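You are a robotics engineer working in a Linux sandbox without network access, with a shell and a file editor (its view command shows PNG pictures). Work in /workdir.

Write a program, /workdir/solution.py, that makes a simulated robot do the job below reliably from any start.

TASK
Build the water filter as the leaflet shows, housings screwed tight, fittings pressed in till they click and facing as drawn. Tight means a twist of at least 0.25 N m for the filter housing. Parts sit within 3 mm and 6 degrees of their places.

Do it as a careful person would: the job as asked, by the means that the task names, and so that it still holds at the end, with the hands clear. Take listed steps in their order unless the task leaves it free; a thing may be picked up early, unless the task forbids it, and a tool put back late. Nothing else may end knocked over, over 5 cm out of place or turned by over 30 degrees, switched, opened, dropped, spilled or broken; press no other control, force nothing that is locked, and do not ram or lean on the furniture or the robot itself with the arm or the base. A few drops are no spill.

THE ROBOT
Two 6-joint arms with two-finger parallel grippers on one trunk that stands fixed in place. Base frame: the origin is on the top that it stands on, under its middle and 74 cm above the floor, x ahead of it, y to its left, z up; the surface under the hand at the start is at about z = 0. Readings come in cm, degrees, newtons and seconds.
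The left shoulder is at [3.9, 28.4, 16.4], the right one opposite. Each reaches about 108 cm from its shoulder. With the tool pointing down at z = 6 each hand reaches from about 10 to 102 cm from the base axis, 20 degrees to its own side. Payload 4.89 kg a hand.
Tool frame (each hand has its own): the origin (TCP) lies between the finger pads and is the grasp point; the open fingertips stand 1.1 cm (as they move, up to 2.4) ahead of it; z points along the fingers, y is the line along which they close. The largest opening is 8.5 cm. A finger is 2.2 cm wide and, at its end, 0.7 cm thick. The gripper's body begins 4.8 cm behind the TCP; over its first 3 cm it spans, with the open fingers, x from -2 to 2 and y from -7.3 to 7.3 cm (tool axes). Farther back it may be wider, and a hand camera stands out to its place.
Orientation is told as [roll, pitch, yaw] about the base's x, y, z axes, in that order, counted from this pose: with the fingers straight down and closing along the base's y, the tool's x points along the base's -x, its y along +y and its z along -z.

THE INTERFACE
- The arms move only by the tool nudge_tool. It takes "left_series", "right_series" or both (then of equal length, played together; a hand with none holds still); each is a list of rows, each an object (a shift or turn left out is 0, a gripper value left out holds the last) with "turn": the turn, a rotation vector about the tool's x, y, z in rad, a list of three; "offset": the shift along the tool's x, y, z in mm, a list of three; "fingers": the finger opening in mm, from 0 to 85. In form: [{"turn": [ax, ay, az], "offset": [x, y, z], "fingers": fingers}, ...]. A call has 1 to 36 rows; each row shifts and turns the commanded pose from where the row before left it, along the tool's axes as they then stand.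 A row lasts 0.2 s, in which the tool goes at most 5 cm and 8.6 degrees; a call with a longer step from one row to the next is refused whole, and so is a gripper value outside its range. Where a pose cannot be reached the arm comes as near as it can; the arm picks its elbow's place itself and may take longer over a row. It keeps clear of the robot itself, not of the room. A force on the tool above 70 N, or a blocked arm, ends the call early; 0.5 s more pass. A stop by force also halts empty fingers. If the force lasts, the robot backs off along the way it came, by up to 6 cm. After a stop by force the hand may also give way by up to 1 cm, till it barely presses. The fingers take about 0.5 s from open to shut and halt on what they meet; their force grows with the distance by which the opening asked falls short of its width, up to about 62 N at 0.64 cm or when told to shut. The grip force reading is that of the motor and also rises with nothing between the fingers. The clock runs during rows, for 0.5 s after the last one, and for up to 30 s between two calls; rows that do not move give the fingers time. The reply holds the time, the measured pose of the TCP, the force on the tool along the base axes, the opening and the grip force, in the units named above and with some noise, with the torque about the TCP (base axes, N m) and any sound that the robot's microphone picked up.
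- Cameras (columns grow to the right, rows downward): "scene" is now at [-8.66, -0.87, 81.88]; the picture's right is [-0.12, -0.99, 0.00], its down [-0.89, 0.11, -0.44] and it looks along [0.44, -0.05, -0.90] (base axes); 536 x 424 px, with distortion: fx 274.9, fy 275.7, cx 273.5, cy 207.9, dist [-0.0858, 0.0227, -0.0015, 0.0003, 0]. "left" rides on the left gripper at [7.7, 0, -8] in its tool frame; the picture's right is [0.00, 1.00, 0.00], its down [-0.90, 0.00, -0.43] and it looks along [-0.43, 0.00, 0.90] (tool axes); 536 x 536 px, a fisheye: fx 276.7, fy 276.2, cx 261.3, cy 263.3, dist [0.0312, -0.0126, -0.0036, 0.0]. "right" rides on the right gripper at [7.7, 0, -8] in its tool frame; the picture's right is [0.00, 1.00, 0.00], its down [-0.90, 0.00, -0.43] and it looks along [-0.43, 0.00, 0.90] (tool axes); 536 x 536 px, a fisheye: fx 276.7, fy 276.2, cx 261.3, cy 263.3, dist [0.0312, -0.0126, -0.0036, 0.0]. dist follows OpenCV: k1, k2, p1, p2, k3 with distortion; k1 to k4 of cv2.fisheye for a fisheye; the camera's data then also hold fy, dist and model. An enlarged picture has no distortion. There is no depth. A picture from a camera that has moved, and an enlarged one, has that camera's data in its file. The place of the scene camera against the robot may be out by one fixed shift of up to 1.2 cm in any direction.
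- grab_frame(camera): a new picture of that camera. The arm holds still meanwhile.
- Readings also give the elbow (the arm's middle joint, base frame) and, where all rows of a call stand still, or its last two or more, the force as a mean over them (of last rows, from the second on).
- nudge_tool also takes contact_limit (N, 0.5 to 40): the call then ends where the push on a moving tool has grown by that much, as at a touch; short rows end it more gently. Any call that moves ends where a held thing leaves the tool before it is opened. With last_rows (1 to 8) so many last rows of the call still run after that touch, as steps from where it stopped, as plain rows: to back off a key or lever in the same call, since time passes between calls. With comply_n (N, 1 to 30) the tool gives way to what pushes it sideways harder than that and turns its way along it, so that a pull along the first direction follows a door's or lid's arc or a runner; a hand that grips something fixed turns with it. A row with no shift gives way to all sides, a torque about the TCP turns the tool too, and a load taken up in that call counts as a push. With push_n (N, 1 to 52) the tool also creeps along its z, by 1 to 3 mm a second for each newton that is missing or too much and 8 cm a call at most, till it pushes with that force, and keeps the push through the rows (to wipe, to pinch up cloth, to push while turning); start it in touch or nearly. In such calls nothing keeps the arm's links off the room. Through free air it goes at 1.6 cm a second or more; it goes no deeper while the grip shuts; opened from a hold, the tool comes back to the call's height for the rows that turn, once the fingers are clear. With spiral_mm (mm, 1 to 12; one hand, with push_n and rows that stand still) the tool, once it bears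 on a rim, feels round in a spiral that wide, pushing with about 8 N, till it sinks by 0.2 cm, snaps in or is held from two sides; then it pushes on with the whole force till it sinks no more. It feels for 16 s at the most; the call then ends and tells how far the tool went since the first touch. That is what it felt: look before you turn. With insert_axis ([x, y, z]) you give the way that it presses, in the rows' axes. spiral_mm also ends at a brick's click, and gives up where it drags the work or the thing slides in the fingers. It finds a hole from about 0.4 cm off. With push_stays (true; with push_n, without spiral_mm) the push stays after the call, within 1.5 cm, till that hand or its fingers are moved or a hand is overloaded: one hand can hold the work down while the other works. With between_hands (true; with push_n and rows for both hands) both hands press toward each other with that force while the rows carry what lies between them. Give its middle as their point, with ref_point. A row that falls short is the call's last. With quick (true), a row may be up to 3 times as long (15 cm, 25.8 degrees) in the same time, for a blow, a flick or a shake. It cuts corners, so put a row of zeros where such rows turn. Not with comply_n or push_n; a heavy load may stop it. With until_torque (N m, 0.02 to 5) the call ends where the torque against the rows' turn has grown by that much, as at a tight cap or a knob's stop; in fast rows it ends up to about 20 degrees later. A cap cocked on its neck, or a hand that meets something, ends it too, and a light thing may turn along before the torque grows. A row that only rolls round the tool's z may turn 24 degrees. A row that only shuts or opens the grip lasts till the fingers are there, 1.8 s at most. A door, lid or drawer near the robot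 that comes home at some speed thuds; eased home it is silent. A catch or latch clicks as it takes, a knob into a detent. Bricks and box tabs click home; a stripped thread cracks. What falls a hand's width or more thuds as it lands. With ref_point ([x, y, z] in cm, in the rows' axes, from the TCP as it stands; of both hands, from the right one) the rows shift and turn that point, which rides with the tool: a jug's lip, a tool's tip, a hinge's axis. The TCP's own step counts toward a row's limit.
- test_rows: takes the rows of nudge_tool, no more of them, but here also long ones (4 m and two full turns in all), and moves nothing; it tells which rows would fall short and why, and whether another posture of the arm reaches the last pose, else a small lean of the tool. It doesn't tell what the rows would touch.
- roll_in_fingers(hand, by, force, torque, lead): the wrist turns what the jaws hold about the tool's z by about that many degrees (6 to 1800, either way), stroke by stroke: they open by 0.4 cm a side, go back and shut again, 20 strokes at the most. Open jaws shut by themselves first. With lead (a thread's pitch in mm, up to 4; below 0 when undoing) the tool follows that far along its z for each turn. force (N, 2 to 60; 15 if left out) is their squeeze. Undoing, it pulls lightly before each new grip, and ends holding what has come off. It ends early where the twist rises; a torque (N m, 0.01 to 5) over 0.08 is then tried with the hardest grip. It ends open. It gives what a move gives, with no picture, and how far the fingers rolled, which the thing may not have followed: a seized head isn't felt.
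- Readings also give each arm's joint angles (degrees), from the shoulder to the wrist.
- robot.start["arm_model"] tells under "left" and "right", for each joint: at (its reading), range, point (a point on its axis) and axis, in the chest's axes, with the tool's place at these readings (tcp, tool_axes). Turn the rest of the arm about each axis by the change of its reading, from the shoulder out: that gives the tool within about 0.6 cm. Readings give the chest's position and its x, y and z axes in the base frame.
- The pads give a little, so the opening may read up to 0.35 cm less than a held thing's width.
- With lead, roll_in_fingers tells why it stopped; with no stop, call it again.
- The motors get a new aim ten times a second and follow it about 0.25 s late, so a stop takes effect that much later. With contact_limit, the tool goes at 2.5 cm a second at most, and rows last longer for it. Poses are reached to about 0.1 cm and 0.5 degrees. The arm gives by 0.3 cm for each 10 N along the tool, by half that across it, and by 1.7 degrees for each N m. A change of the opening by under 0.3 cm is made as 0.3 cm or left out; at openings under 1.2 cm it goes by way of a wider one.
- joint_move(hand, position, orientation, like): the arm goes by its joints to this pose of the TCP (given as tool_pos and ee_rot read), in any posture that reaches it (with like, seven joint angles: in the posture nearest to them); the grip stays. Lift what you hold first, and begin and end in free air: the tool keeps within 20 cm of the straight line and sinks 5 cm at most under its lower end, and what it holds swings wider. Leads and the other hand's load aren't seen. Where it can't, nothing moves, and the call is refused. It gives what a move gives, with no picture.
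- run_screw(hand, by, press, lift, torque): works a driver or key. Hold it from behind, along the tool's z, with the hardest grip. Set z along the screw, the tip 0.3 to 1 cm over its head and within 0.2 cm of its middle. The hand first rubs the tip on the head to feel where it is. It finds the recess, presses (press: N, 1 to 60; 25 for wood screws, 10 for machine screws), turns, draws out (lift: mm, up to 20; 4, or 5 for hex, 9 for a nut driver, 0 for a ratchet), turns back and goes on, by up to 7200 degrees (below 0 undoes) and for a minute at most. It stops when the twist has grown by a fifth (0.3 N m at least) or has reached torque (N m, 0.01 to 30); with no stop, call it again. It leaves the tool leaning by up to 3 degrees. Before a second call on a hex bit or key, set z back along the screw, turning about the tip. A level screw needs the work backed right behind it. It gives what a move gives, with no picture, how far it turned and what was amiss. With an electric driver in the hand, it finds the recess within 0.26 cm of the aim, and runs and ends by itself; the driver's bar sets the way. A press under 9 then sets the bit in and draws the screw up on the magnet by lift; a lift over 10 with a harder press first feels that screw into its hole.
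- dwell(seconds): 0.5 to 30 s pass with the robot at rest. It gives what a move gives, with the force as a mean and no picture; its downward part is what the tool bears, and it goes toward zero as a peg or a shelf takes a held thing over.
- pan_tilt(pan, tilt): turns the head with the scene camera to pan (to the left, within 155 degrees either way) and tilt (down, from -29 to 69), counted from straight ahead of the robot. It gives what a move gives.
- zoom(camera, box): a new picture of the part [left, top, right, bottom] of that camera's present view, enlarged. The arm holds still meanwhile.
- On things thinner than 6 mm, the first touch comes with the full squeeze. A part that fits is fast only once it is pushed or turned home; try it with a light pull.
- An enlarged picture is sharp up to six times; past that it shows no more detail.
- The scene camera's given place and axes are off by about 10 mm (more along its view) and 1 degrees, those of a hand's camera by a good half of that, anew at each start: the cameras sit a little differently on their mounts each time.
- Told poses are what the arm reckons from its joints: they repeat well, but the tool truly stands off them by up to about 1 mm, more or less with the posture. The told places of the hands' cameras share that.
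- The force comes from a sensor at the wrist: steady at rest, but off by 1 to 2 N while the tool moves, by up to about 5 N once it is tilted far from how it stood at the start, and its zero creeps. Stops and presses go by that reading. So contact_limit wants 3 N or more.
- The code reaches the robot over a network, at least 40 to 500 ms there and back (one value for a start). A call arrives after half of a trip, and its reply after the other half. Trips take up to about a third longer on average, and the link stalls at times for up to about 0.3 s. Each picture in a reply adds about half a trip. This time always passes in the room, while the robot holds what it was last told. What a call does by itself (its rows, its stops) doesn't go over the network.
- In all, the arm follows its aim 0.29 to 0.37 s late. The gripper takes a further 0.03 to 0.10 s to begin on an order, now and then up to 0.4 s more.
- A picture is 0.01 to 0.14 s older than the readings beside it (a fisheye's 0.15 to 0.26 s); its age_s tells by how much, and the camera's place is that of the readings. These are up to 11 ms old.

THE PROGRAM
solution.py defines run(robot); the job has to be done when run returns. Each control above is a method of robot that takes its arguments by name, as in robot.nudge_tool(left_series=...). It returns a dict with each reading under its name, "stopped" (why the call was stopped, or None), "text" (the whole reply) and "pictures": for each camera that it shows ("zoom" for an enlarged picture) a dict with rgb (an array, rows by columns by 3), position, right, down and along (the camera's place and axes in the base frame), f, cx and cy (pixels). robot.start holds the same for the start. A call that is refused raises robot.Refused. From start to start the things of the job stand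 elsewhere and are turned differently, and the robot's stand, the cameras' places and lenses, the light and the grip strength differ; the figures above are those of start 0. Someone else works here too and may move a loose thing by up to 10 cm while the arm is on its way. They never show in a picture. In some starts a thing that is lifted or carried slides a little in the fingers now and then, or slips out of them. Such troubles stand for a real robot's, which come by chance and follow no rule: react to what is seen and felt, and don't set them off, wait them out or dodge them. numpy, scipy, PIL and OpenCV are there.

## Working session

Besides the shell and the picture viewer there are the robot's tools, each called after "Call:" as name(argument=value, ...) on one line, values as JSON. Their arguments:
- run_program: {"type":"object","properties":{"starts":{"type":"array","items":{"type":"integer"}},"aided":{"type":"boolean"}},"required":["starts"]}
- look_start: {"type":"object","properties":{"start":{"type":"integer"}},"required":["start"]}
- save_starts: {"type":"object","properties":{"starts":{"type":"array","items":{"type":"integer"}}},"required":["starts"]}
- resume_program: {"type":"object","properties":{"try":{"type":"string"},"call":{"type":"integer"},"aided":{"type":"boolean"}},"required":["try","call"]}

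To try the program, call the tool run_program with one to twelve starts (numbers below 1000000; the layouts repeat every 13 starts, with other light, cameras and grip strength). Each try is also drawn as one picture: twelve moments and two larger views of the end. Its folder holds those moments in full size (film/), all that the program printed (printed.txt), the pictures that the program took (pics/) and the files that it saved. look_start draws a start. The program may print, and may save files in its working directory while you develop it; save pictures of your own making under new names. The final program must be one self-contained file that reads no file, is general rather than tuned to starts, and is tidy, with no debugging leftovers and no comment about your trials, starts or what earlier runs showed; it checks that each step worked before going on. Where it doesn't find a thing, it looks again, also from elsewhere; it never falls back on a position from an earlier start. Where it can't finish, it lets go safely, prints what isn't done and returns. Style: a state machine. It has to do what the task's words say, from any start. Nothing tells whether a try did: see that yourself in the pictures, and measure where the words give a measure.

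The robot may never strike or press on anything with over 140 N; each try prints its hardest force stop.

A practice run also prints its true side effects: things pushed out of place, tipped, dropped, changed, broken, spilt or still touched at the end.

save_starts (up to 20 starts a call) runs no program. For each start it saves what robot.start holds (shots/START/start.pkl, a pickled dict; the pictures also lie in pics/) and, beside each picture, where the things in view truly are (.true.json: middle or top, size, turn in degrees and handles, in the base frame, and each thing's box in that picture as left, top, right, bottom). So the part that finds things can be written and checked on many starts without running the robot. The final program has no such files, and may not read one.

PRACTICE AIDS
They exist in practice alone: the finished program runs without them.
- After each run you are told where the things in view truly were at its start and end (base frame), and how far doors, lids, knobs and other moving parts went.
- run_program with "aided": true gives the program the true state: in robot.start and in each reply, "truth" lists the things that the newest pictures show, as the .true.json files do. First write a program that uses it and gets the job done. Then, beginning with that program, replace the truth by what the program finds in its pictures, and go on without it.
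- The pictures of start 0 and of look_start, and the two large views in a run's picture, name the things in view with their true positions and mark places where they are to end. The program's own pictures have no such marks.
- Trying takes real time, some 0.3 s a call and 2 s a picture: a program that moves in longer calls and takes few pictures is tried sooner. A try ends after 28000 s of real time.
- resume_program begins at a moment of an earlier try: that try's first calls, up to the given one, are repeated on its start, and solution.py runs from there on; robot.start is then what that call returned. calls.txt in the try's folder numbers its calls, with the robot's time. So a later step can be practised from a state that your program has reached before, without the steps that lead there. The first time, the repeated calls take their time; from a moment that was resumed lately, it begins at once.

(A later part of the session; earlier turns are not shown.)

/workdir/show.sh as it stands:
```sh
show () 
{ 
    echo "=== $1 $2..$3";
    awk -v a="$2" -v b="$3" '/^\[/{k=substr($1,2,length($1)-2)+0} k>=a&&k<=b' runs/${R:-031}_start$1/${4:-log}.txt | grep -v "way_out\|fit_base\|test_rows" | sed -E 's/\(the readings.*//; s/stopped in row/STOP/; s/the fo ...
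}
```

```bash
cd /workdir && cat src/60_plan.py
```

```text
# ------------------------------------------------------------------- choosing grasps and places

STEEPEST, LIFT, LET_GO, SHOVE = 72, 3.2, 0.7, 6.0
MOVE_COST, UNSURE_COST, GUESS = 1.0, 2.5, 0.2
ANY_LEAN, BITES = (0, 15, 30, 38, 45, 52, 60, 75, 90), (0.15, 0.4, 0.8, 1.2)


def pinch(point, closing, width, line, leans=ANY_LEAN, bites=BITES, cost=0.0, sides=(0, -0.55, 0.55)):
    """Where the pads may bear on a part: along the line through the point. The tool leans from the
    part's axis by one of the leans, its fingertips pass the point by one of the bites, and the
    point lies off the pads' middle by one of the sides."""
    return np.array(point, float), closing, width, line, leans, bites, cost, sides


PINCHES = {
    GASKET: [pinch((0, 2.32, 0.35), Y, 0.72, 0.15 * Z, [0], [0.24]),
             pinch((0, 2.32, 0.25), Y, 0.72, 0.15 * Z, (-60, -40, -20, 0, 20, 40, 60), (0.35, 0.7), 0.4),
             pinch((0, 2.36, 0.33), Y, 0.6, 0.08 * Z, (-35, -20, 20, 35), [0.1], 0.4, (-0.85, 0.85)),
             pinch((2.46, 0, 0.25), Z, 0.5, 0.2 * Y, (-45, 0, 45), (0.35, 0.7), 0.4)],
    CARTRIDGE: [pinch((0, 0, z), Y, 3.3, 1.3 * Z, ANY_LEAN, BITES[1:], cost) for z, cost in ((7.2, 0), (5.5, 0.1))],
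    PLUG: [pinch((0, 0, 1.75), Y, 1.58, 0.55 * Z, bites=(0.0, 0.2, 0.45)),
           pinch((0, 0, 0.95), Y, 2.98, 0.15 * Z, (0, 30, 45, 60, 75, 90, 105, 120, 135, 150, 180), (0.25, 0.5), 0.3)],
    HOUSING: [pinch((0, 0, z), Y, 5.3, 1.3 * Z, leans, BITES[1:], cost) for z, leans, cost in
              ((8.2, ANY_LEAN, 0), (6.0, ANY_LEAN, 0.1), (1.5, (120, 135, 150), 0.3))],
    GAUGE: [pinch(DIAL, X, 1.7, 1.2 * Z, (0, 15, 30, 50, 70), (0.4, 0.9)), pinch(DIAL, Y, 3.78, 0.8 * X, cost=0.2),
            *(pinch(DIAL, turn(X, slant) @ Y, 3.78, 0.8 * X, (45, 60, 75, 90), (0.15, 0.6), 0.4) for slant in (-50, -25, 25, 50)),
            pinch((0, 0, 3.05), Z, 6.09, 0.3 * Y, (0, 15, 30, 45, 135, 150, 165, 180), (0.3, 0.55), 0.5),
            pinch((0, 0, 1.15), Y, 1.32, 0.6 * Z, (60, 75, 90, 105, 120), (0.3, 0.55), 0.6)],
    ELBOW: [pinch((0, 0, 2.9), Y, 2.0, 1.0 * Z, ANY_LEAN + (105, 120)),
            pinch((0, 0, 2.0), Y, 2.0, 0.8 * Z, (135, 150, 180), (0.3, 0.6), 0.2),
            pinch((1.04, 0, 3.03), X, 4.08, 0.55 * Z, ANY_LEAN + (105, 120), (0.25, 0.5), 0.2),
            pinch((0, 0, 1.5), X, 2.0, 0.3 * Z, (60, 75, 90, 105, 120), (0.3, 0.6), 0.4),
            pinch((2.2, 0, 3.03), Z, 1.58, 0.6 * X, (45, 60, 75, 90), (0.3, 0.6), 0.4),
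            pinch((0, 0, 2.1), Z, 4.2, 0.4 * Y, (45, 60, 75, 90, 105, 120, 135), (0.3, 0.6), 0.4)],
    KNOB: [pinch((0, 0, 1.2), Y, 2.44, 0.65 * Z, bites=(0.15, 0.4, 0.65)),
           pinch((0, 0, 0.7), Y, 2.44, 0.65 * Z, (120, 135, 150, 180), (0.15, 0.4))],
    COLLAR: [pinch((0, 0, 0.55), Y, 3.3, 0.4 * Z, (0, 10, 20, 45, 60, 75), (0.15, 0.35))],
    SPOUT: [pinch((0.55, 0, 13.15), Y, 1.0, 1.2 * Z, (0, 15), [1.2]),
            *(pinch((0, 0, z), X, 1.0, 1.3 * Z, (45, 60, 90), cost=0.5) for z in (7, 9.5))]}


class Grasp:
    """The tool's pose in a part's frame, the width between the pads there, how poor the hold is,
    and how far back along its axis the hand is clear of the part.

    A sure grasp, which is one by the part's first pinch, holds it true enough to hook it on or click it in."""

    _known = {}

    def __init__(self, G, width, cost=0.0, approach=3.0, is_sure=False):
        self.G, self.width, self.cost, self.approach, self.is_sure = G, width, cost, approach, is_sure

    @classmethod
    def all_of(cls, kind):
        if kind.shape not in cls._known:
            cls._known[kind.shape] = [grasp for k, each in enumerate(PINCHES[kind.shape])
                                      for grasp in cls.of_pinch(kind, k == 0, *each)]
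        return cls._known[kind.shape]

    @classmethod
    def of_pinch(cls, kind, is_sure, point, closing, width, line, leans, bites, cost, sides):
        body = np.vstack([kind.shape.skin()[:, :3], kind.shape.creases()[:, :3]])
        contact, length = point + np.linspace(-1, 1, 21)[:, None] * line, 2 * np.linalg.norm(line)
        leans = sorted({sign * lean for lean in leans for sign in ([1] if kind.is_round else [1, -1])})
        upright, tip = unit(cross(closing, cross(closing, Z)) if closing[2] < 1 else -X), fingertip(width)
        for lean, bite, side, y in itertools.product(leans, bites, sides, (closing, -closing)):
            z = turn(closing, lean) @ upright
            G = pose(point + side * cross(y, z) + (bite - tip) * z, np.array([cross(y, z), y, z]).T)
            touching, part = carry(inverse(G), contact), carry(inverse(G), body)
            held = length * np.mean((np.abs(touching[:, 0]) < 0.95) & (touching[:, 2] < tip - 0.05))
            if ((lean or not side) and held >= min(0.65, 0.75 * length)
                    and Gripper.at(width + 0.4).shape.distance(part).min() > 0.13):
                yield cls(G, width, cost + 0.5 * max(0, 1 - held / min(length, 2.0)) + 0.2 * abs(side),
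                          max(3.0, tip + 0.8 - part[np.abs(part[:, 0]) < 1.6, 2].min()), is_sure)

    def askew(self):
        """Poorer grasps close to this one. A loose part turns to fit the pads as they shut."""
        tips = np.array([0, 0, fingertip(self.width) - 0.3])
        return [Grasp(self.G @ backed(pivoted(np.eye(4), turn(X, a) @ turn(Z, b), tips), back), self.width + 0.1,
                      self.cost + 0.6 + 0.02 * (abs(a) + abs(b)) + back, self.approach)
                for a, b, back in itertools.product((-12, 0, 12), (-12, 0, 12), (0, 0.25)[:1 + (self.width > 0.8)]) if a or b or back]


class Seat:
    """A place for a part, on the base, a board or the table.

    The part meets the seat's mouth at the height `mouth` over its place. It has to come down straight
    from the height `shaft` on, and comes to rest at the height `landing`. `fit` tells what then makes it
    fast: 'hook' (and press), 'push', 'click' or 'screw'."""

    def __init__(self, name, kind, support, T, mouth, shaft=0.0, landing=0.0, fit=None, any_yaw=False, cost=0.0):
        self.name, self.kind, self.support, self.T = name, KINDS[kind], support, T
        self.mouth, self.shaft, self.landing, self.fit = mouth, max(shaft, mouth), landing, fit
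        self.any_yaw, self.cost = any_yaw, cost

    def frame(self, world):
        return {'base': world.base, 'table': np.eye(4), **world.boards}[self.support]

    def poses(self):
        """The poses on the support, differing in more than a round part's spin, that put a part in this seat."""
        if not self.any_yaw or (self.kind.is_round and tilt(self.T) < 1):
            return self.T[None]
        middle = pose(self.T[:3, 3] if tilt(self.T) < 1 else carry(self.T, self.kind.shape.centre))
        return middle @ SPINS[::2] @ inverse(middle) @ self.T


def assembly():
    """The seats in the base, in the leaflet's order."""
    def stage(kind, z, mouth, **more):
        return [Seat(f'{kind.format(colour)} at the {colour} dot', kind.format(colour), 'base', pose((x, 0, z)), mouth, **more)
                for colour, x in STAGES.items()]

    def fitting(kind, port, z, mouth, yaw=0, fit='click'):
        return [Seat(kind, kind, 'base', flat_pose(*PORTS[port], yaw, z), mouth, fit=fit)]

    return (stage('gasket', SLAB_TOP, 1.8, landing=2.0, fit='hook') + stage('{} cartridge', SLAB_TOP, 1.8)
            + stage('plug', 10.9, 0.8, fit='push') + stage('housing', 3.68, 1.32, shaft=9.6, landing=0.95, fit='screw')
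            + fitting('gauge', 'gauge', 3.4, 1.2, -90) + fitting('elbow', 'elbow', 3.4, 1.2, 180)
            + fitting('knob', 'knob', 3.84, 1.21) + fitting('collar', 'spout', SLAB_TOP, 1.4, fit=None)
            + fitting('spout', 'spout', 3.4, 1.2))


HOLDERS = [Seat('holder', kind, side, pose(place), *heights, any_yaw=True) for kind, side, place, *heights in (
    *(('plug', 'left', (-0.2, y, 1.2), 0.8) for y in (-7.8, 0, 7.8)), ('elbow', 'right', (-7.8, 6, 1.4), 1.2),
    ('gauge', 'right', (-7.8, 0, 1.4), 1.2), ('spout', 'right', (-0.5, 6.8, 1.4), 1.6, 2.8))]
STEADY = {  # how a part may be left on the table: (tilt, spin, cost)
    GASKET: [(0, 0, 0), (35, 0, 0.3)], COLLAR: [(0, 0, 0)], PLUG: [(41, 0, 0.2), (122, 0, 0.2)],
    **dict.fromkeys((CARTRIDGE, HOUSING, KNOB), [(0, 0, 0), (90, 0, 0.8)]),
    GAUGE: [(90, 0, 0), (90, 180, 0)], ELBOW: [(90, 85, 0), (90, -85, 0)], SPOUT: [(90, 90, 0), (90, -90, 0)]}


def roomy_places(world, thing):
    """Up to four points on the table with room for the thing and a hand."""
    places = grid((22, -42), (52, 42), 2, 1.0)
    room = gaps(np.pad(places, ((0, 0), (0, 1))), world.bodies(thing) + world.room, 9, table=False)
    found = []
    for k in np.argsort(0.08 * np.linalg.norm(places - (40, 0, 0), axis=1) - room):
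        if room[k] > min(thing.kind.shape.size + 0.5, 7) and all(np.linalg.norm(places[k] - old) > 11 for old in found):
            found.append(places[k] * (1, 1, 0))
    return found[:4]


def stopovers(world, thing):
    """Seats in which a part may be set down for a new grasp: free holders, and roomy places on the table.

    Each stay on the table makes the next one dearer, most of all at the same place."""
    kind, taken = thing.kind, [other.body for other in world.things if other is not thing]
    seats = [seat for seat in HOLDERS if seat.kind is kind and clash((kind.shape, seat.frame(world) @ seat.T), taken) < 0.02]
    return seats + [Seat('table', kind.name, 'table', shifted(kind.resting(turn(Y, lean) @ turn(Z, spin)), place), 0.0,
                         any_yaw=True, cost=cost + sum(0.4 + (np.linalg.norm(place - old) < 6) for old in thing.stays))
                    for place in roomy_places(world, thing) for lean, spin, cost in STEADY[kind.shape]]


def topplings(world, thing):
    """Seats on the table in which a part leans so far from how it now lies that it will fall into another rest."""
    leans = [thing.kind.resting(turn(turn(Z, way) @ X, 60) @ thing.T[:3, :3]) for way in range(0, 360, 45)]
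    return [Seat('table', thing.kind.name, 'table', shifted(T, place), 0.0, any_yaw=True)
            for place in roomy_places(world, thing)[:2] for T in leans]


def shoves(hands, thing):
    """Ways to push a hemmed-in thing into the open with shut fingers, the best first: (hand, pose to start from, shift)."""
    world, pads = hands[0].world, Gripper.at(0).balls[Gripper.at(0).on_pad, :3]
    skin, bodies, offers = posed(thing.kind.shape.skin(), [thing.T])[0], world.bodies(thing) + world.room, []
    points = skin[skin[:, 2] > 0.4, :3]
    leans = [np.eye(3)] + [turn(axis, degrees) for axis in (X, Y) for degrees in (-30, -15, 15, 30)]
    for heading in SPINS[::2, :3, :3]:
        way, starts, cost = heading[:, 0], [], []
        room = [gaps(skin + np.r_[way * far, 0], bodies, table=False).min() for far in (0, 1, SHOVE / 2, SHOVE)]
        if min(room) < min(room[0], 0) - 0.1:
            continue
        for point, lean, roll in itertools.product(points[::1 + len(points) // 17], leans, SPINS[::6, :3, :3]):
            R = heading @ lean @ roll @ DOWN
            height = max(point[2] - 0.6, 0.15) - (pads @ R[2]).min()
            starts.append(pose(np.r_[(point - 1.7 * way - fingertip(0) * R[:, 2])[:2], height], R))
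            cost.append(lean_cost(-R[2, 2]) + 3 * max(-R[:, 2] @ way, 0) + 0.2 * np.linalg.norm(cross(point - thing.centre, way)))
        starts, remote = np.array(starts), abs(thing.centre[0] + SHOVE * way[0] - 36)
        cost = np.array(cost) + 0.2 * remote - 0.5 * room[-1] + hands[0].dice.uniform(0, 0.4, len(cost))
        for back, far, shunned in ((0, 0, [thing.body]), (4, 0, [thing.body]), (0, SHOVE / 2, []), (0, SHOVE, [])):
            left = np.isfinite(cost)
            cost[left] += 0.5 * crowding([shifted(backed(T, back), far * way) for T in starts[left]], 0, bodies + shunned)
        offers += [(each, T, SHOVE * way) for each, T in zip(cost, starts) if np.isfinite(each)]
    return ((hand, T, shift) for _, T, shift in sorted(offers, key=lambda offer: offer[0]) for hand in hands
            if hand.can_take([T, backed(T, 4), shifted(T, shift)]))


class Move:
    """How a hand takes a thing, which stands at `source`, and in which pose on a seat's support it leaves it."""

    def __init__(self, cost, hand, grasp, source, opening, seat, target):
        self.cost, self.hand, self.grasp, self.source, self.opening = cost, hand, grasp, source, opening
        self.seat, self.target = seat, target


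def lean_cost(downward):
    """What it costs to lean the tool, from the downward share of its axis."""
    lean = np.degrees(np.arccos(np.clip(downward, -1, 1)))
    return np.where(lean < STEEPEST, 0.5 * (lean / 40) ** 2, np.inf)


def crowding(poses, opening, bodies):
    """How badly the gripper is hemmed in at each pose; infinite where it would touch something."""
    gripper = Gripper.at(opening)
    free = gaps(posed(gripper.balls, poses), bodies, 1.5)
    short = np.clip(1 - free / np.where(gripper.on_pad, 0.5, 1.2), 0, None)
    cost = 1.2 * short.max(axis=1) ** 2 + 0.02 * (short ** 2).sum(axis=1)
    return np.where((free > np.where(gripper.on_pad, 0.06, 0.25)).all(axis=1), cost, np.inf)


def station(hand, thing, stances, grasp, spare, rise, shunned=()):
    """The best of a thing's stances in which to take or leave it: (cost, index); the index is None if none will do.

    The hand comes or goes along its own axis when open by `spare`, and straight up by `rise` when shut."""
    bodies, poses = hand.world.bodies(thing) + hand.world.room, stances @ grasp.G
    cost = lean_cost(-poses[:, 2, 2]) + 0.0008 * np.degrees(np.arccos(np.clip(poses[:, :3, 0] @ hand.aim[:3, 0], -1, 1)))
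    for P in shunned:
        cost += 1.5 * (np.abs(poses[:, :3, :3] - P[:3, :3]).max(axis=(1, 2)) < 0.45)
    for k in np.flatnonzero(np.isfinite(cost)):
        cost[k] += np.inf if hand.joints(poses[k]) is None else 0
    worst = np.zeros(len(poses))
    for more, back, up in ((spare, 0, 0), (0, 0, 0), (spare, grasp.approach / 2, 0), (spare, grasp.approach, 0),
                           (0, 0, rise / 3), (0, 0, 2 * rise / 3), (0, 0, rise)):
        left = np.isfinite(cost + worst)
        if left.any():
            moved = [raised(backed(P, back), up) for P in poses[left]]
            worst[left] = np.maximum(worst[left], crowding(moved, grasp.width + more, bodies))
    for k in np.argsort(cost + worst):
        if not np.isfinite(cost[k] + worst[k]):
            break
        if hand.can_take([poses[k], backed(poses[k], grasp.approach), raised(poses[k], rise)]):
            return cost[k] + worst[k], k
    return np.inf, None


def askew_grasps(world, thing):
    """The askew grasps that have the most room round a hemmed-in thing."""
    stances, bodies, offers = thing.kind.stances(thing.T), world.bodies(thing) + world.room, []
    for grasp in Grasp.all_of(thing.kind):
        steep = stances[(stances @ grasp.G)[:, 2, 2] < -0.6]
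        offers += [(near.cost + crowding(steep @ near.G, near.width + LET_GO, bodies).min(), near)
                   for near in (grasp.askew() if len(steep) else ())]
    return [grasp for cost, grasp in sorted(offers, key=lambda offer: offer[0])[:120] if np.isfinite(cost)]


class Planner:
    """Finds the cheapest chain of up to three moves that brings a thing to one of the goal seats.

    A table holds the cost of every hold (hand, grasp) at every stop (seat, stances); stop 0 is where
    the thing is. It starts with guesses, and only the entries on the best chain are worked out."""

    def __init__(self, hands, thing, goals, more_grasps=(), in_hand=None):
        self.thing, self.world, kind = thing, hands[0].world, thing.kind
        self.holds = [in_hand] * bool(in_hand) + list(itertools.product(hands, [*Grasp.all_of(kind), *more_grasps]))
        self.stops = [(None, kind.stances(thing.T))] + [(seat, seat.frame(self.world) @ kind.stances(T))
                                                        for seat in goals + stopovers(self.world, thing) for T in seat.poses()]
        self.is_goal = np.array([seat in goals for seat, _ in self.stops])
        self.fees = np.array([seat.cost if seat else np.inf for seat, _ in self.stops])
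        self.dues = np.array([grasp.cost + MOVE_COST + 0.3 * (hand.outward * thing.centre[1] < 0) for hand, grasp in self.holds])
        self.extras = UNSURE_COST * np.outer([not grasp.is_sure for _, grasp in self.holds],
                                             [seat in goals and seat.fit in ('hook', 'click') for seat, _ in self.stops])
        axes = np.array([grasp.G[:3, 2] for _, grasp in self.holds])
        balls = np.vstack([posed(Gripper.at(grasp.width).balls, [grasp.G]) for _, grasp in self.holds])

        @functools.lru_cache(None)
        def guess(*upward):
            above_table = (balls @ np.r_[upward[:3], -1]).min(axis=1) + upward[3] > 0
            return np.where(above_table, lean_cost(-axes @ upward[:3]) + GUESS, np.inf)

        self.table = np.array([np.min([guess(*T[2].round(4)) for T in stances], axis=0) for _, stances in self.stops]).T
        self.worked = {}
        if in_hand:
            self.table[:, 0] = np.inf
            self.table[0, 0], self.worked[0, 0] = 0, (0, 0)

    def best_chain(self):
        """The cost of the chain that looks best, and its entries (hold, stop), two for each move."""
        table, onward, layers = self.table + self.extras, np.where(self.is_goal, self.fees, np.inf), []
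        for _ in range(3):
            holding = (table + onward).min(axis=1) + self.dues
            layers.append((onward, holding))
            onward = np.where(self.is_goal, 0, (table + holding[:, None]).min(axis=0)) + self.fees
        chain, stop = [], 0
        for onward, holding in reversed(layers):
            if not self.is_goal[stop]:
                hold = (table[:, stop] + holding).argmin()
                chain += [(hold, stop), (hold, (table[hold] + onward).argmin())]
                stop = chain[-1][1]
        return (table[:, 0] + layers[-1][1]).min(), chain

    def work_out(self, hold, stop):
        (hand, grasp), (seat, stances) = self.holds[hold], self.stops[stop]
        rise, landing = (seat.shaft - seat.landing + 1.5, seat.landing) if seat else (LIFT, 0)
        best = (np.inf, None, None)
        for spare, penalty in [(LET_GO, 0)] if seat and seat.support == 'base' else [(1.6, 0), (LET_GO, 0.3)]:
            if best[0] > self.table[hold, stop] - GUESS + penalty:
                cost, index = station(hand, self.thing, pose(Z * landing) @ stances, grasp, spare, rise,
                                      () if seat else self.thing.failed)
                best = min(best, (cost + penalty, index, spare), key=lambda entry: entry[0])
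        self.table[hold, stop], self.worked[hold, stop] = best[0], best[1:]

    def first_move(self, dearest=np.inf):
        """The first move of the best chain, or None if there is no chain that costs less than `dearest`."""
        for _ in range(12000):
            cost, chain = self.best_chain()
            if cost >= dearest:
                break
            guessed = [entry for entry in chain[:1] + chain[::-1] if entry not in self.worked]
            if not guessed:
                (hand, grasp), (seat, targets) = self.holds[chain[0][0]], self.stops[chain[1][1]]
                (source, spare), (target, _) = self.worked[chain[0]], self.worked[chain[1]]
                return Move(cost, hand, grasp, self.stops[0][1][source], grasp.width + spare, seat,
                            inverse(seat.frame(self.world)) @ targets[target])
            self.work_out(*guessed[0])
        return None
```

```bash
cd /workdir && export R=047; source show.sh; show 138 25 27 log 200; show 138 26 26 detail 220
```

```text
=== 138 25..27
[25] locate #140 t275 real1076 gasket at the black dot
      detect ['gasket'] any=(False,)
          gasket 0.81 [32.76 31.72  1.73] t14.7 y-0 | true [32.8, 31.8, 1.9] t165 y83.0 err [ 0.03 -0.07  0.07] 
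[26] pick #146 t286 real1087 gasket at the black dot
      first_move gasket n3 1.56 left w0.72 gcost0.00 lean15 open2.3 -> gasket at the black dot lean0 
      fit in pick moved [-0.02  0.01  0.  ] [ 0. -0. -0.] agree 0.87 vis 0.84 0.87 | true [32.8, 31.8, 1.9] t165 y83.0 err [ 0.   -0.07  0.07]
  !!! TROUBLE the fingers did not shut on the part as planned
[27] recover #153 t302 real1099 gasket at the black dot
=== 138 26..26
[26] pick #146 t286 real1087 gasket at the black dot
      first_move gasket n3 1.56 left w0.72 gcost0.00 lean15 open2.3 -> gasket at the black dot lean0 
   #147 nudge l n1  f23.200000000000003 -> [36.97, 32.55, 17.93] [-8.4, -21.2, -135.3] w2.29 g0 F[-1.0, 1.3, -0.5] M[-0.15, -0.16, 0.08]  
   #149 nudge l n9  f -> [35.89, 31.25, 13.17] [-19.1, -0.6, -73.3] w2.29 g0 F[-0.1, 1.2, 0.1] M[-0.14, -0.06, 0.04]  
   #150 nudge l n13 {'contact_limit': 12} f -> [34.49, 29.64, 7.05] [0.0, 14.9, 7.8] w2.29 g0 F[-0.3, 0.9, 0.3] M[-0.12, -0.08, 0.02]  
   #151 zoom left [203, 193, 397, 387]
      fit in pick moved [-0.02  0.01  0.  ] [ 0. -0. -0.] agree 0.87 vis 0.84 0.87 | true [32.8, 31.8, 1.9] t165 y83.0 err [ 0.   -0.07  0.07]
   #152 nudge l n7 {'contact_limit': 6} f -> [33.72, 29.55, 4.23] [0.0, 14.9, 7.8] w2.29 g0 F[-0.2, 1.4, 0.5] M[-0.17, -0.08, 0.05]  
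   #153 nudge l n1  f0.0 -> [33.79, 29.58, 4.32] [0.0, 15.0, 7.8] w0.00 g49 F[-0.3, 1.0, 0.3] M[-0.09, -0.05, 0.02] STOP 1 (left hand): the force on the tool passed its limit at 81 N 
  !!! TROUBLE the fingers did not shut on the part as planned
```

```bash
cd /workdir && ls runs/047_start138 runs/047_start138/my | head -40; RAW=1 python3 dbg.py 047_start138 25 26 27 28
```

```text
runs/047_start138:
calls.txt
detail.txt
film
film.png
log.txt
my
pics
printed.txt
solution.py
start.pkl
states.pkl

runs/047_start138/my:
0002.jpg
0003.jpg
0004.jpg
0005.jpg
0014.jpg
0017.jpg
0020.jpg
0021.jpg
0024.jpg
0027.jpg
0030.jpg
0035.jpg
0038.jpg
0041.jpg
0042.jpg
0045.jpg
0048.jpg
0051.jpg
0056.jpg
0059.jpg
0064.jpg
0068.jpg
0072.jpg
0073.jpg
0076.jpg
0083.jpg
```

View /workdir/v/a.png

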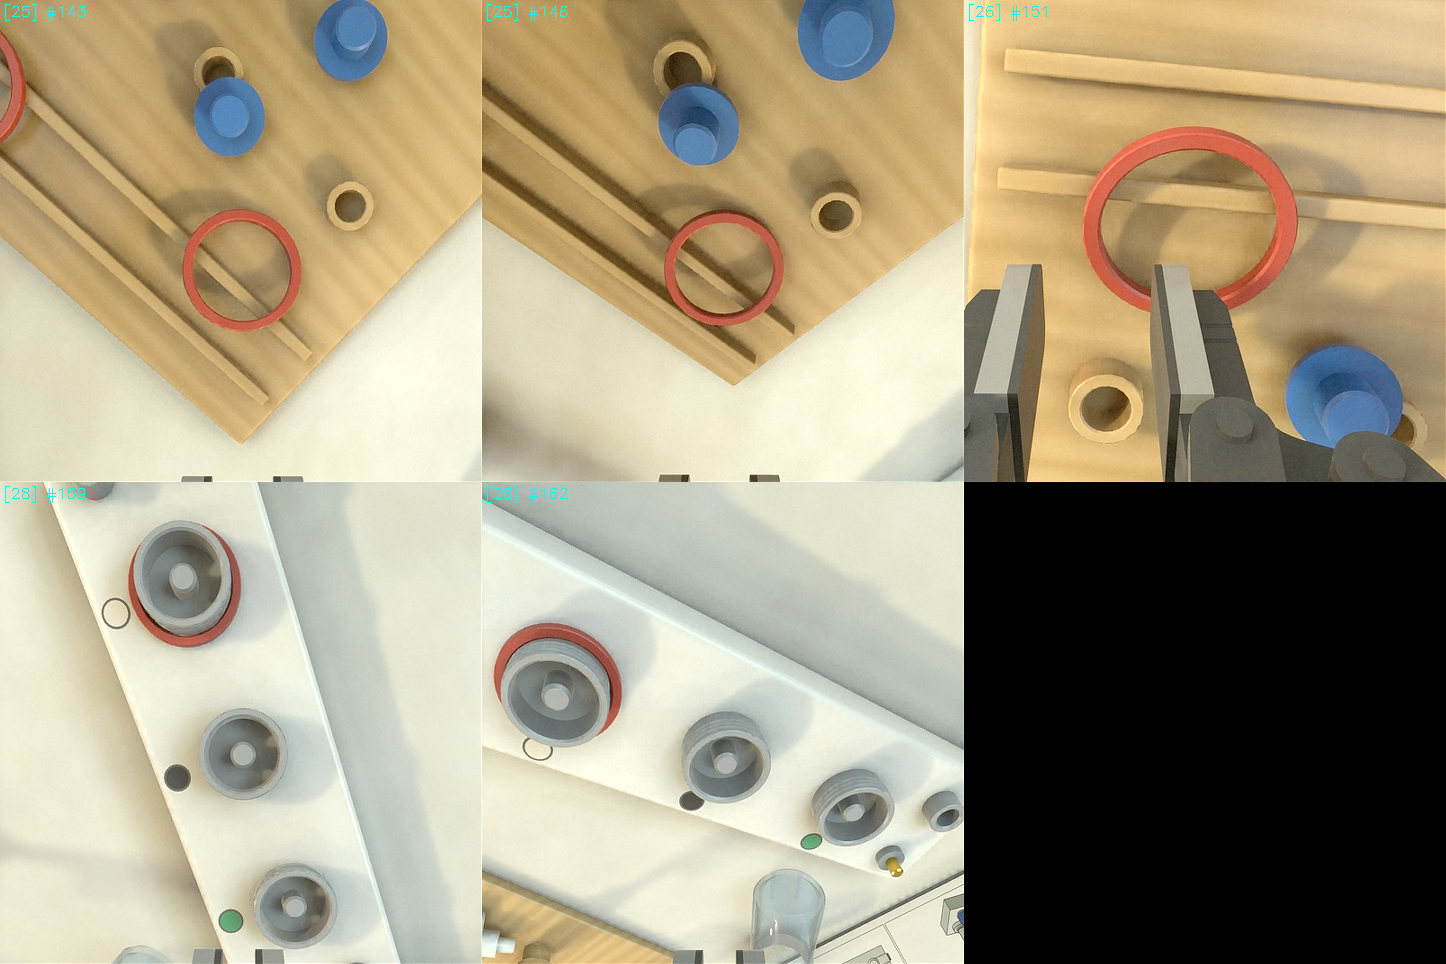

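```bash
cd /workdir && cat src/30_vision.py
```

```text
# --------------------------------------------------------------------------------------- vision

EDGE_STRENGTH, UNKNOWN, TRIES_PER_PLACE = 0.06, np.uint8(30), 6
PAINTS = {  # from the logarithms of red / green, blue / green and green, against the camera's white
    'red': lambda r, b, g: (r - 0.38) / 0.15,
    'blue': lambda r, b, g: np.minimum(b - r - 0.3, b - 0.05) / 0.2,
    'green': lambda r, b, g: np.minimum(-r - 0.2, -b - 0.12) / 0.12,
    'black': lambda r, b, g: np.minimum((-g - 0.65) / 0.3, (0.3 - np.hypot(r - 0.03, b + 0.03)) / 0.1),
    'white': lambda r, b, g: np.minimum((g + 1.2) / 0.35, (0.33 - np.hypot(r - 0.03, b + 0.05)) / 0.1),
    'bluish': lambda r, b, g: (b - r - 0.02) / 0.15,
    'brass': lambda r, b, g: np.minimum(-b - 0.45, r + 0.05) / 0.15,
    'clear': lambda r, b, g: np.minimum((g + 1.2) / 0.3, np.minimum(b - r + 0.28, 0.55 - b + r) / 0.18),
    'metal': lambda r, b, g: np.minimum(0.4 - np.abs(r), 0.3 - b) / 0.12,
    'wood': lambda r, b, g: (r - b - 0.2) / 0.15,
    'any': lambda r, b, g: np.ones_like(g),
}


class Camera:
    """What has been learnt about one camera: how it sits off its told place, and its white."""

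    def __init__(self, name, lens):
        self.name, self.lens = name, lens
        self.fix = np.eye(4)
        self.white = np.maximum(np.percentile(lens['rgb'].reshape(-1, 3), 85, axis=0), 20.0)

    def box_around(self, told, point, width):
        """The part of the full picture that shows a ball of that width around the point."""
        lens = self.lens
        centre = carry(inverse(told @ self.fix), point)
        a = np.linspace(0, 2 * np.pi, 12, endpoint=False)[:, None]
        rim = centre + width / 2 * (np.cos(a) * across(centre) + np.sin(a) * cross(unit(centre), across(centre)))
        off = np.linalg.norm(rim[:, :2], axis=1)
        theta = np.minimum(np.arctan2(off, rim[:, 2]), 1.0)
        r = theta if lens['model'] == 'fisheye' else np.tan(theta)
        r = r * (1 + lens['dist'][0] * r ** 2 + lens['dist'][1] * r ** 4)
        pixels = unit(rim[:, :2]) * r[:, None] * (lens['f'], lens['fy']) + (lens['cx'], lens['cy'])
        middle, half = (pixels.min(axis=0) + pixels.max(axis=0)) / 2, max(np.ptp(pixels, axis=0).max() / 2, 45)
        limit = np.array(lens['rgb'].shape[1::-1])
        half = np.minimum(half, limit / 2)
        middle = np.clip(middle, half, limit - half)
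        return [int(v) for v in np.r_[middle - half, middle + half]]


def told_pose(picture):
    axes = np.array([picture['right'], picture['down'], picture['along']]).T
    return pose(picture['position'], Rotation.from_matrix(axes).as_matrix())


class View:
    """An enlarged picture, with the camera's told pose and the pieces of the robot (shape, pose) that may stand in it."""

    def __init__(self, camera, picture, told, robot_pieces):
        self.camera, self.told, self.robot_pieces, self.rgb = camera, told, robot_pieces, picture['rgb']
        self.f, self.middle = picture['f'], np.array([picture['cx'], picture['cy']])
        self.limit = np.array(self.rgb.shape[1::-1]) - 1
        self.tones = cv2.GaussianBlur(np.log(self.rgb.astype(np.float32) + 16), (0, 0), 0.9)
        self.cache = {}

    @property
    def T(self):
        return self.told @ self.camera.fix

    @property
    def eye(self):
        return self.T[:3, 3]

    def project(self, points):
        local = carry(inverse(self.T), points)
        return local[..., :2] / np.maximum(local[..., 2:], 0.1) * self.f + self.middle

    def on_plane(self, pixels, height):
        """The points at that height which show at the pixels."""
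        flat = (np.asarray(pixels, float) - self.middle) / self.f
        ray = np.concatenate([flat, np.ones(flat.shape[:-1] + (1,))], axis=-1) @ self.T[:3, :3].T
        return self.eye + ray * (height - self.eye[2]) / np.minimum(ray[..., 2:], -1e-3)

    def inside(self, pixels, border=3):
        return ((pixels > border) & (pixels < self.limit - border)).all(axis=-1)

    def hidden(self, points, others=()):
        """Which points lie behind the robot or behind one of the other bodies (shape, pose)."""
        behind = np.zeros(len(points), bool)
        for shape, T in list(others) + self.robot_pieces:
            back = inverse(T)
            behind |= shape.first_hit(carry(back, self.eye), carry(back, points), -0.05) < 0.999
        return behind

    def edge_planes(self, blur):
        """For each of eight directions, how near each pixel is to a clear edge that runs that way."""
        key = round(2 * blur) / 2
        if key not in self.cache:
            gx, gy = (cv2.Sobel(self.tones, cv2.CV_32F, k, 1 - k) / 4 for k in (1, 0))
            xx, yy, xy = (np.sum(a * b, axis=2) for a, b in ((gx, gx), (gy, gy), (gx, gy)))
            way, strength = 0.5 * np.arctan2(2 * xy, xx - yy), np.sqrt(np.hypot(xx - yy, 2 * xy))
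            pixels, step = self.pixels(), np.dstack([np.cos(way), np.sin(way)])
            ridge = (strength >= sample(strength, pixels + step)) & (strength >= sample(strength, pixels - step))
            clear = ridge * strength ** 2 / (strength ** 2 + (1.5 * EDGE_STRENGTH) ** 2)
            planes, skip = [], 1 + int(key / 4)
            for k in range(8):
                plane = (clear * np.exp(-(np.sin(way - k * np.pi / 8) / 0.4) ** 4)).astype(np.float32)
                plane = cv2.dilate(plane, np.ones((skip, skip)))[skip // 2::skip, skip // 2::skip]
                for axis in (0, 1):
                    plane = np.max([np.roll(plane, d, axis) * np.float32(np.exp(-0.5 * (d * skip / key) ** 2))
                                    for d in range(-int(2 * key / skip), int(2 * key / skip) + 1)], axis=0)
                planes.append(self.masked(cv2.resize(plane, clear.shape[::-1])))
            self.cache[key] = np.array(planes)
        return self.cache[key]

    def paint_plane(self, paint):
        """How well each pixel fits a paint."""
        if paint not in self.cache:
            red, green, blue = np.moveaxis(self.tones - np.log(self.camera.white + 16), 2, 0)
            fits = np.clip(PAINTS[paint](red - green, blue - green, green), 0, 1)
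            self.cache[paint] = self.masked(fits.astype(np.float32))
        return self.cache[paint]

    def pixels(self):
        return np.dstack(np.meshgrid(*(np.arange(n + 1, dtype=np.float32) for n in self.limit)))

    def masked(self, plane):
        """The plane in per cent, with a frame round it; the frame and whatever the robot covers tell nothing."""
        if 'robot' not in self.cache:
            coarse = self.pixels()[4::8, 4::8]
            covered = self.hidden(self.on_plane(coarse, 0).reshape(-1, 3)).reshape(coarse.shape[:2])
            self.cache['robot'] = cv2.resize(np.uint8(covered), plane.shape[::-1]) > 0
        return np.pad(np.where(self.cache['robot'], UNKNOWN, np.uint8(100 * plane + 0.5)), 1, constant_values=UNKNOWN)

    def indices(self, places, offsets):
        """Where each offset from each place shows, as indices into a framed plane."""
        places = carry(inverse(self.T), places).astype(np.float32)[:, None]
        offsets = (offsets @ self.T[:3, :3]).astype(np.float32)
        scale = np.float32(self.f) / np.maximum(places[..., 2] + offsets[:, 2], np.float32(1))
        column, row = (np.clip((places[..., k] + offsets[:, k]) * scale + np.float32(self.middle[k] + 1.5),
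                               0, int(self.limit[k]) + 2).astype(np.int32) for k in (0, 1))
        return row * int(self.limit[0] + 3) + column


def sample(image, pixels):
    pixels = np.asarray(pixels, np.float32)
    return cv2.remap(image, pixels[..., 0], pixels[..., 1], cv2.INTER_LINEAR, borderMode=cv2.BORDER_REPLICATE)


class Outline:
    """The lines of a shape that show in a view, as points in the shape's frame.

    side is 1 or -1 where a line parts the shape from what lies behind it (the sign tells on which
    side the shape is), and 0 on inner lines."""

    def __init__(self, view, shape, T, others=()):
        self.view = view
        eye = carry(inverse(T), view.eye)
        points, along = shape.contour(eye)
        normal = cross(along, unit(points - eye))
        keep = (np.linalg.norm(normal, axis=1) > 0.15) & view.inside(view.project(carry(T, points)))
        keep[keep] = shape.opaque.first_hit(eye, points[keep], 0.025) > 1
        self.expected = max(keep.sum(), 1)
        keep[keep] = ~view.hidden(carry(T, points[keep]), others)
        self.points, self.along = points[keep], along[keep]
        nudge = 0.16 * unit(normal[keep])
        self.side = (np.isfinite(shape.first_hit(eye, self.points - nudge)).astype(int)
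                     - np.isfinite(shape.first_hit(eye, self.points + nudge)))

    def match(self, T, reach, tint=None):
        """Looks across each line for the nearest clear edge, about `reach` far.

        With a tint (weights of red, green and blue), an outer line only takes an edge at which the
        tint is higher on the shape's side. Returns the points, the directions in which they have
        to move, how far, and how clear the edge was."""
        view, points = self.view, carry(T, self.points)
        if not len(points):
            return points, points, np.zeros(0), np.zeros(0)
        normal = unit(cross(self.along @ T[:3, :3].T, points - view.eye))
        pixels = view.project(points)
        forward = unit(view.project(points + 0.01 * self.along @ T[:3, :3].T) - pixels)
        stride = (view.project(points + 0.01 * normal) - pixels) / 0.01
        sideways = forward[:, ::-1] * (1, -1)
        scale = (stride * sideways).sum(axis=1)
        sideways, scale = sideways * np.sign(scale)[:, None], np.abs(scale)
        spread = np.maximum(reach * scale, 1.2)[:, None]
        half = int(min(2.5 * spread.max(), 70)) + 3
        steps = np.arange(-half, half + 1.0)
        line = pixels[:, None] + sideways[:, None] * steps[:, None]
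        tones = sum(sample(view.tones, line + shift * forward[:, None]) for shift in (-1.7, 0, 1.7)) / 3
        rise = tones[:, 2:] - tones[:, :-2]
        strength = np.linalg.norm(rise, axis=2)
        peak = (strength[:, 1:-1] >= strength[:, 2:]) & (strength[:, 1:-1] > strength[:, :-2])
        clear = peak * strength[:, 1:-1] ** 2 / (strength[:, 1:-1] ** 2 + EDGE_STRENGTH ** 2)
        if tint is not None:
            agrees = -self.side[:, None] * (rise[:, 1:-1] @ unit(tint)) / (strength[:, 1:-1] + 1e-6)
            clear = clear * np.where(self.side[:, None] == 0, 1, np.clip(0.4 + 2.5 * agrees, 0.1, 1))
        rows = np.arange(len(points))
        best = (clear * np.exp(-0.5 * (steps[2:-2] / spread) ** 2)).argmax(axis=1)
        before, here, after = (strength[rows, best + k] for k in range(3))
        offset = steps[2:-2][best] + np.clip((after - before) / np.maximum(4 * here - 2 * (before + after), 1e-6), -1, 1)
        weight = clear[rows, best] * np.exp(-0.5 * (offset / (1.5 * spread[:, 0])) ** 2)
        return points, normal, offset / scale, weight


def robust_solve(lever, miss, weight, reach, stiffness, drift):
    """The step that best moves edge points by `miss`, against springs that hold the unknowns at home."""
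    step = np.zeros(lever.shape[1])
    for width in (2.0, 1.0, 0.6):
        w = weight / (1 + ((miss - lever @ step) / (width * reach)) ** 2) / max(reach, 0.08) ** 2
        step = np.linalg.solve(lever.T @ (w[:, None] * lever) + np.diag(stiffness),
                               lever.T @ (w * miss) - stiffness * drift)
    return step


def fit(shape, T, views, reaches, slack, others=(), tint=None, axes=None):
    """Moves a shape until its lines lie on the edges of the views.

    slack tells how far it may be off: three shifts and three turns, along the given axes."""
    axes = np.eye(3) if axes is None else axes
    stiffness = 4 / (np.array(slack, float) * np.repeat([1, np.pi / 180], 3) + 1e-6) ** 2
    drift = np.zeros(6)
    for reach in reaches:
        outlines = [Outline(view, shape, T, others) for view in views]
        for _ in range(2):
            points, normal, miss, weight = map(np.concatenate, zip(*(o.match(T, reach, tint) for o in outlines)))
            centre = carry(T, shape.centre)
            lever = np.c_[normal @ axes, cross(points - centre, normal) @ axes]
            step = robust_solve(lever, miss, weight, reach, stiffness, drift)
            drift += step
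            T = twisted(T, np.r_[axes @ step[:3], axes @ step[3:]], centre)
    return T


def agreement(shape, T, views, others=(), tint=None, reach=0.05):
    """The share of a shape's visible lines that lie on edges, and the share that is visible."""
    outlines = [Outline(view, shape, T, others) for view in views]
    weight = np.concatenate([o.match(T, reach, tint)[3] for o in outlines])
    worth = np.concatenate([np.where(o.side == 0, 0.5, 1) for o in outlines])
    return weight @ worth / (worth.sum() + 5), len(weight) / sum(o.expected for o in outlines)


def refit(shape, T, views, slack, others=()):
    """Fits a shape that is known to within a few mm. Returns its agreement and its pose.

    If much of it shows and yet it fits badly, the fit is tried from places round about as well."""
    found = []
    for shift in [0 * Z, *ring(0 * Z, Z, 0.2)[::2], *ring(0 * Z, Z, 0.45)]:
        seen = fit(shape, shifted(T, shift), views, [0.15, 0.08, 0.05, 0.03], slack, others)
        on_edges, visible = agreement(shape, seen, views, others)
        found.append((on_edges - 0.1 * np.linalg.norm((seen - T)[:3, 3]), seen))
        if on_edges > 0.76 or (visible < 0.2 and len(found) == 1):
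            break
    return max(found, key=lambda pair: pair[0])


def painted(shape, T, views, paint, others=(), points=None):
    """The share of a shape's visible bulk, or of the given points on its outside, that has the paint."""
    found = []
    for view in views:
        seen = carry(T, shape.core() if points is None else points[shape.first_hit(carry(inverse(T), view.eye), points, 0.05) > 1])
        seen = seen[view.inside(view.project(seen)) & ~view.hidden(seen, others)]
        found.append(view.paint_plane(paint).ravel()[view.indices(seen, np.zeros((1, 3)))].ravel())
    found = np.concatenate(found)
    return (found.sum() / 100 + 0.8) / (len(found) + 2)


def search(shape, paint, attitudes, places, views, tolerance, count):
    """The poses, among all attitudes at all places, at which the views look most like the shape."""
    edges, paints = np.zeros((2, len(attitudes), len(places)), np.float32)
    side = 0.4 * np.linalg.norm(views[0].eye - places.mean(axis=0))
    block = np.unique((places[:, :2] - places[:, :2].min(axis=0)) // side, axis=0, return_inverse=True)[1].ravel()
    for view in views:
        planes = view.edge_planes(max(tolerance * view.f / np.linalg.norm(view.eye - places.mean(axis=0)), 1.5))
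        for chosen in (np.flatnonzero(block == k) for k in range(block.max() + 1)):
            middle = places[chosen].mean(axis=0)
            for k, A in enumerate(attitudes):
                eye = carry(inverse(A), view.eye - middle)
                points, along = shape.contour(eye)
                some = np.unique(np.linspace(0, len(points) - 1, 110).astype(int))
                some = some[shape.opaque.first_hit(eye, points[some], 0.025) > 1]
                points, along = carry(A, points[some]), along[some] @ A[:3, :3].T
                run = view.project(middle + points + 0.1 * along) - view.project(middle + points)
                way = np.round(np.arctan2(run[:, 0], -run[:, 1]) * 8 / np.pi).astype(np.int32) % 8
                edges[k, chosen] += planes.ravel()[view.indices(places[chosen], points) + way * planes[0].size].mean(axis=1)
                if paint != 'any':
                    paints[k, chosen] += view.paint_plane(paint).ravel()[
                        view.indices(places[chosen], carry(A, shape.core()))].mean(axis=1)
    scores, found, tried = edges * (30 * len(views) + paints), [], np.zeros(len(places), int)
    probes = np.array([carry(A, shape.centre + np.vstack([np.diag(shape.extent), -np.diag(shape.extent)])) for A in attitudes])
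    while len(found) < count and scores.max() > 0:
        k, best = np.unravel_index(scores.argmax(), scores.shape)
        found.append(shifted(attitudes[k], places[best]))
        apart = places - places[best]
        near = np.flatnonzero(np.abs(apart).max(axis=1) <= 4 * tolerance)
        scores[:, near] *= np.abs(probes[:, None] + apart[near, None] - probes[k]).max(axis=(2, 3)) > 4 * tolerance
        tried += np.linalg.norm(apart, axis=1) < 8 * tolerance
        scores[:, tried >= TRIES_PER_PLACE] = 0
    return found


def grid(low, high, step, height=0.0):
    x, y = np.meshgrid(*(np.arange(a, b + 1e-6, step) for a, b in zip(low, high)))
    return np.c_[x.ravel(), y.ravel(), np.full(x.size, height)]


def spot(shape, T, views, span, yaws, tolerance, paint='any', count=3):
    """Finds a flat-lying shape within `span` of T. Returns its agreement and its pose."""
    attitudes = [pose(R=turn(Z, yaw) @ T[:3, :3]) for yaw in yaws]
    places = grid(T[:2, 3] - span, T[:2, 3] + span, 1.2 * tolerance, T[2, 3])
    slack = (2 * tolerance, 2 * tolerance, 0.01, 0.01, 0.01, 3)
    found = [fit(shape, T, views, tolerance * np.array([1, 0.5, 0.25]), slack)
             for T in search(shape, paint, attitudes, places, views, tolerance, count)]
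    return max(((agreement(shape, T, views, reach=tolerance / 4)[0] * painted(shape, T, views, paint), T) for T in found),
               key=lambda pair: pair[0])


def facing(base, view):
    """The base's pose or that pose turned end for end, whichever has the black dot where it shows."""
    dots = carry(base, [(dx, side * 3.7 + dy, SLAB_TOP) for side in (-1, 1) for dx in (-0.2, 0.2) for dy in (-0.2, 0.2)])
    front, back = sample(view.tones, view.project(dots)[None]).reshape(2, -1).mean(axis=1)
    return base if front < back else base @ flat_pose(0, 0, 180)


def adjust(camera, base, sights, reaches, anchors=None):
    """Moves the camera on its mount, and the base on the table, until the sights agree with the pictures.

    A sight is (view, shape, pose), with no pose for the base. With anchors (for each sight, where the
    shape stands before the camera), these take the place of the pictures."""
    stiffness, drift = 4 / np.r_[4, 4, 0.2, [1.0] * 3, [0.02] * 3] ** 2, np.zeros(9)
    for reach in np.repeat(reaches, 2):
        levers, misses, weights = [], [], []
        for k, (view, shape, known) in enumerate(sights):
            T = base if known is None else known
            outline = Outline(view, shape, T)
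            points, normal, miss, weight = outline.match(T, reach)
            if anchors:
                miss, weight = ((carry(view.T @ anchors[k], outline.points) - points) * normal).sum(axis=1), weight * 0 + 1
            on_base = np.c_[normal[:, :2], cross(points - base[:3, 3], normal)[:, 2]] * (known is None)
            levers.append(np.c_[on_base, -normal @ view.T[:3, :3], -cross(points - view.eye, normal) @ view.T[:3, :3]])
            misses.append(miss)
            weights.append(weight)
        step = robust_solve(np.vstack(levers), np.concatenate(misses), np.concatenate(weights), reach, stiffness, drift)
        drift += step
        base = twisted(base, np.r_[step[:2], 0, 0, 0, step[2]], base[:3, 3])
        camera.fix = camera.fix @ twisted(np.eye(4), step[3:], np.zeros(3))
    return base


def calibrate(camera, base, views, pad_view, pads, tool):
    """Finds how a hand's camera sits on its mount, from views of the base and of the finger pads.

    Returns the base's pose, and how well the worse of the two then agrees with the pictures."""
    camera.fix = np.eye(4)
    base = facing(spot(BASE, base, views[:1], 4, range(-8, 9, 2), 0.3)[1], views[0])
    seen = [spot(BASE, base, [view], 3, range(-4, 5, 2), 0.3)[1] for view in views]
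    anchors = [inverse(view.T) @ fit(BASE, T, [view], [0.15, 0.1], (1, 1, 1, 1, 1, 2)) for view, T in zip(views, seen)]
    sights = [(view, BASE, None) for view in views]
    base = adjust(camera, adjust(camera, seen[0], sights, [1, 0.3], anchors), sights, [0.15, 0.08])
    places = carry(tool, grid((-1, -1), (1, 1), 0.04))
    seen = [fit(pads, T, [pad_view], [0.05, 0.03], (0.2, 0.2, 0.5, 0.1, 0.1, 0.5), axes=tool[:3, :3])
            for T in search(pads, 'any', [pose(R=tool[:3, :3])], places, [pad_view], 0.04, 6)]
    seen = [base] * len(views) + [max(seen, key=lambda T: agreement(pads, T, [pad_view], reach=0.02)[0])]
    sights.append((pad_view, pads, tool))
    base = adjust(camera, base, sights, [0.2], [inverse(view.T) @ T for (view, _, _), T in zip(sights, seen)])
    base = adjust(camera, base, sights, [0.08, 0.05, 0.04])
    top = carry(base, [(x, y, SLAB_TOP) for x in (-11.7, -4.25, 4.25, 11.7) for y in (-3.5, 0, 3.5)])
    camera.white = np.percentile(np.vstack([sample(view.rgb, view.project(top)[None])[0] for view in views]), 60, axis=0)
    return base, min(agreement(BASE, base, views)[0], agreement(pads, tool, [pad_view], reach=0.02)[0])
```

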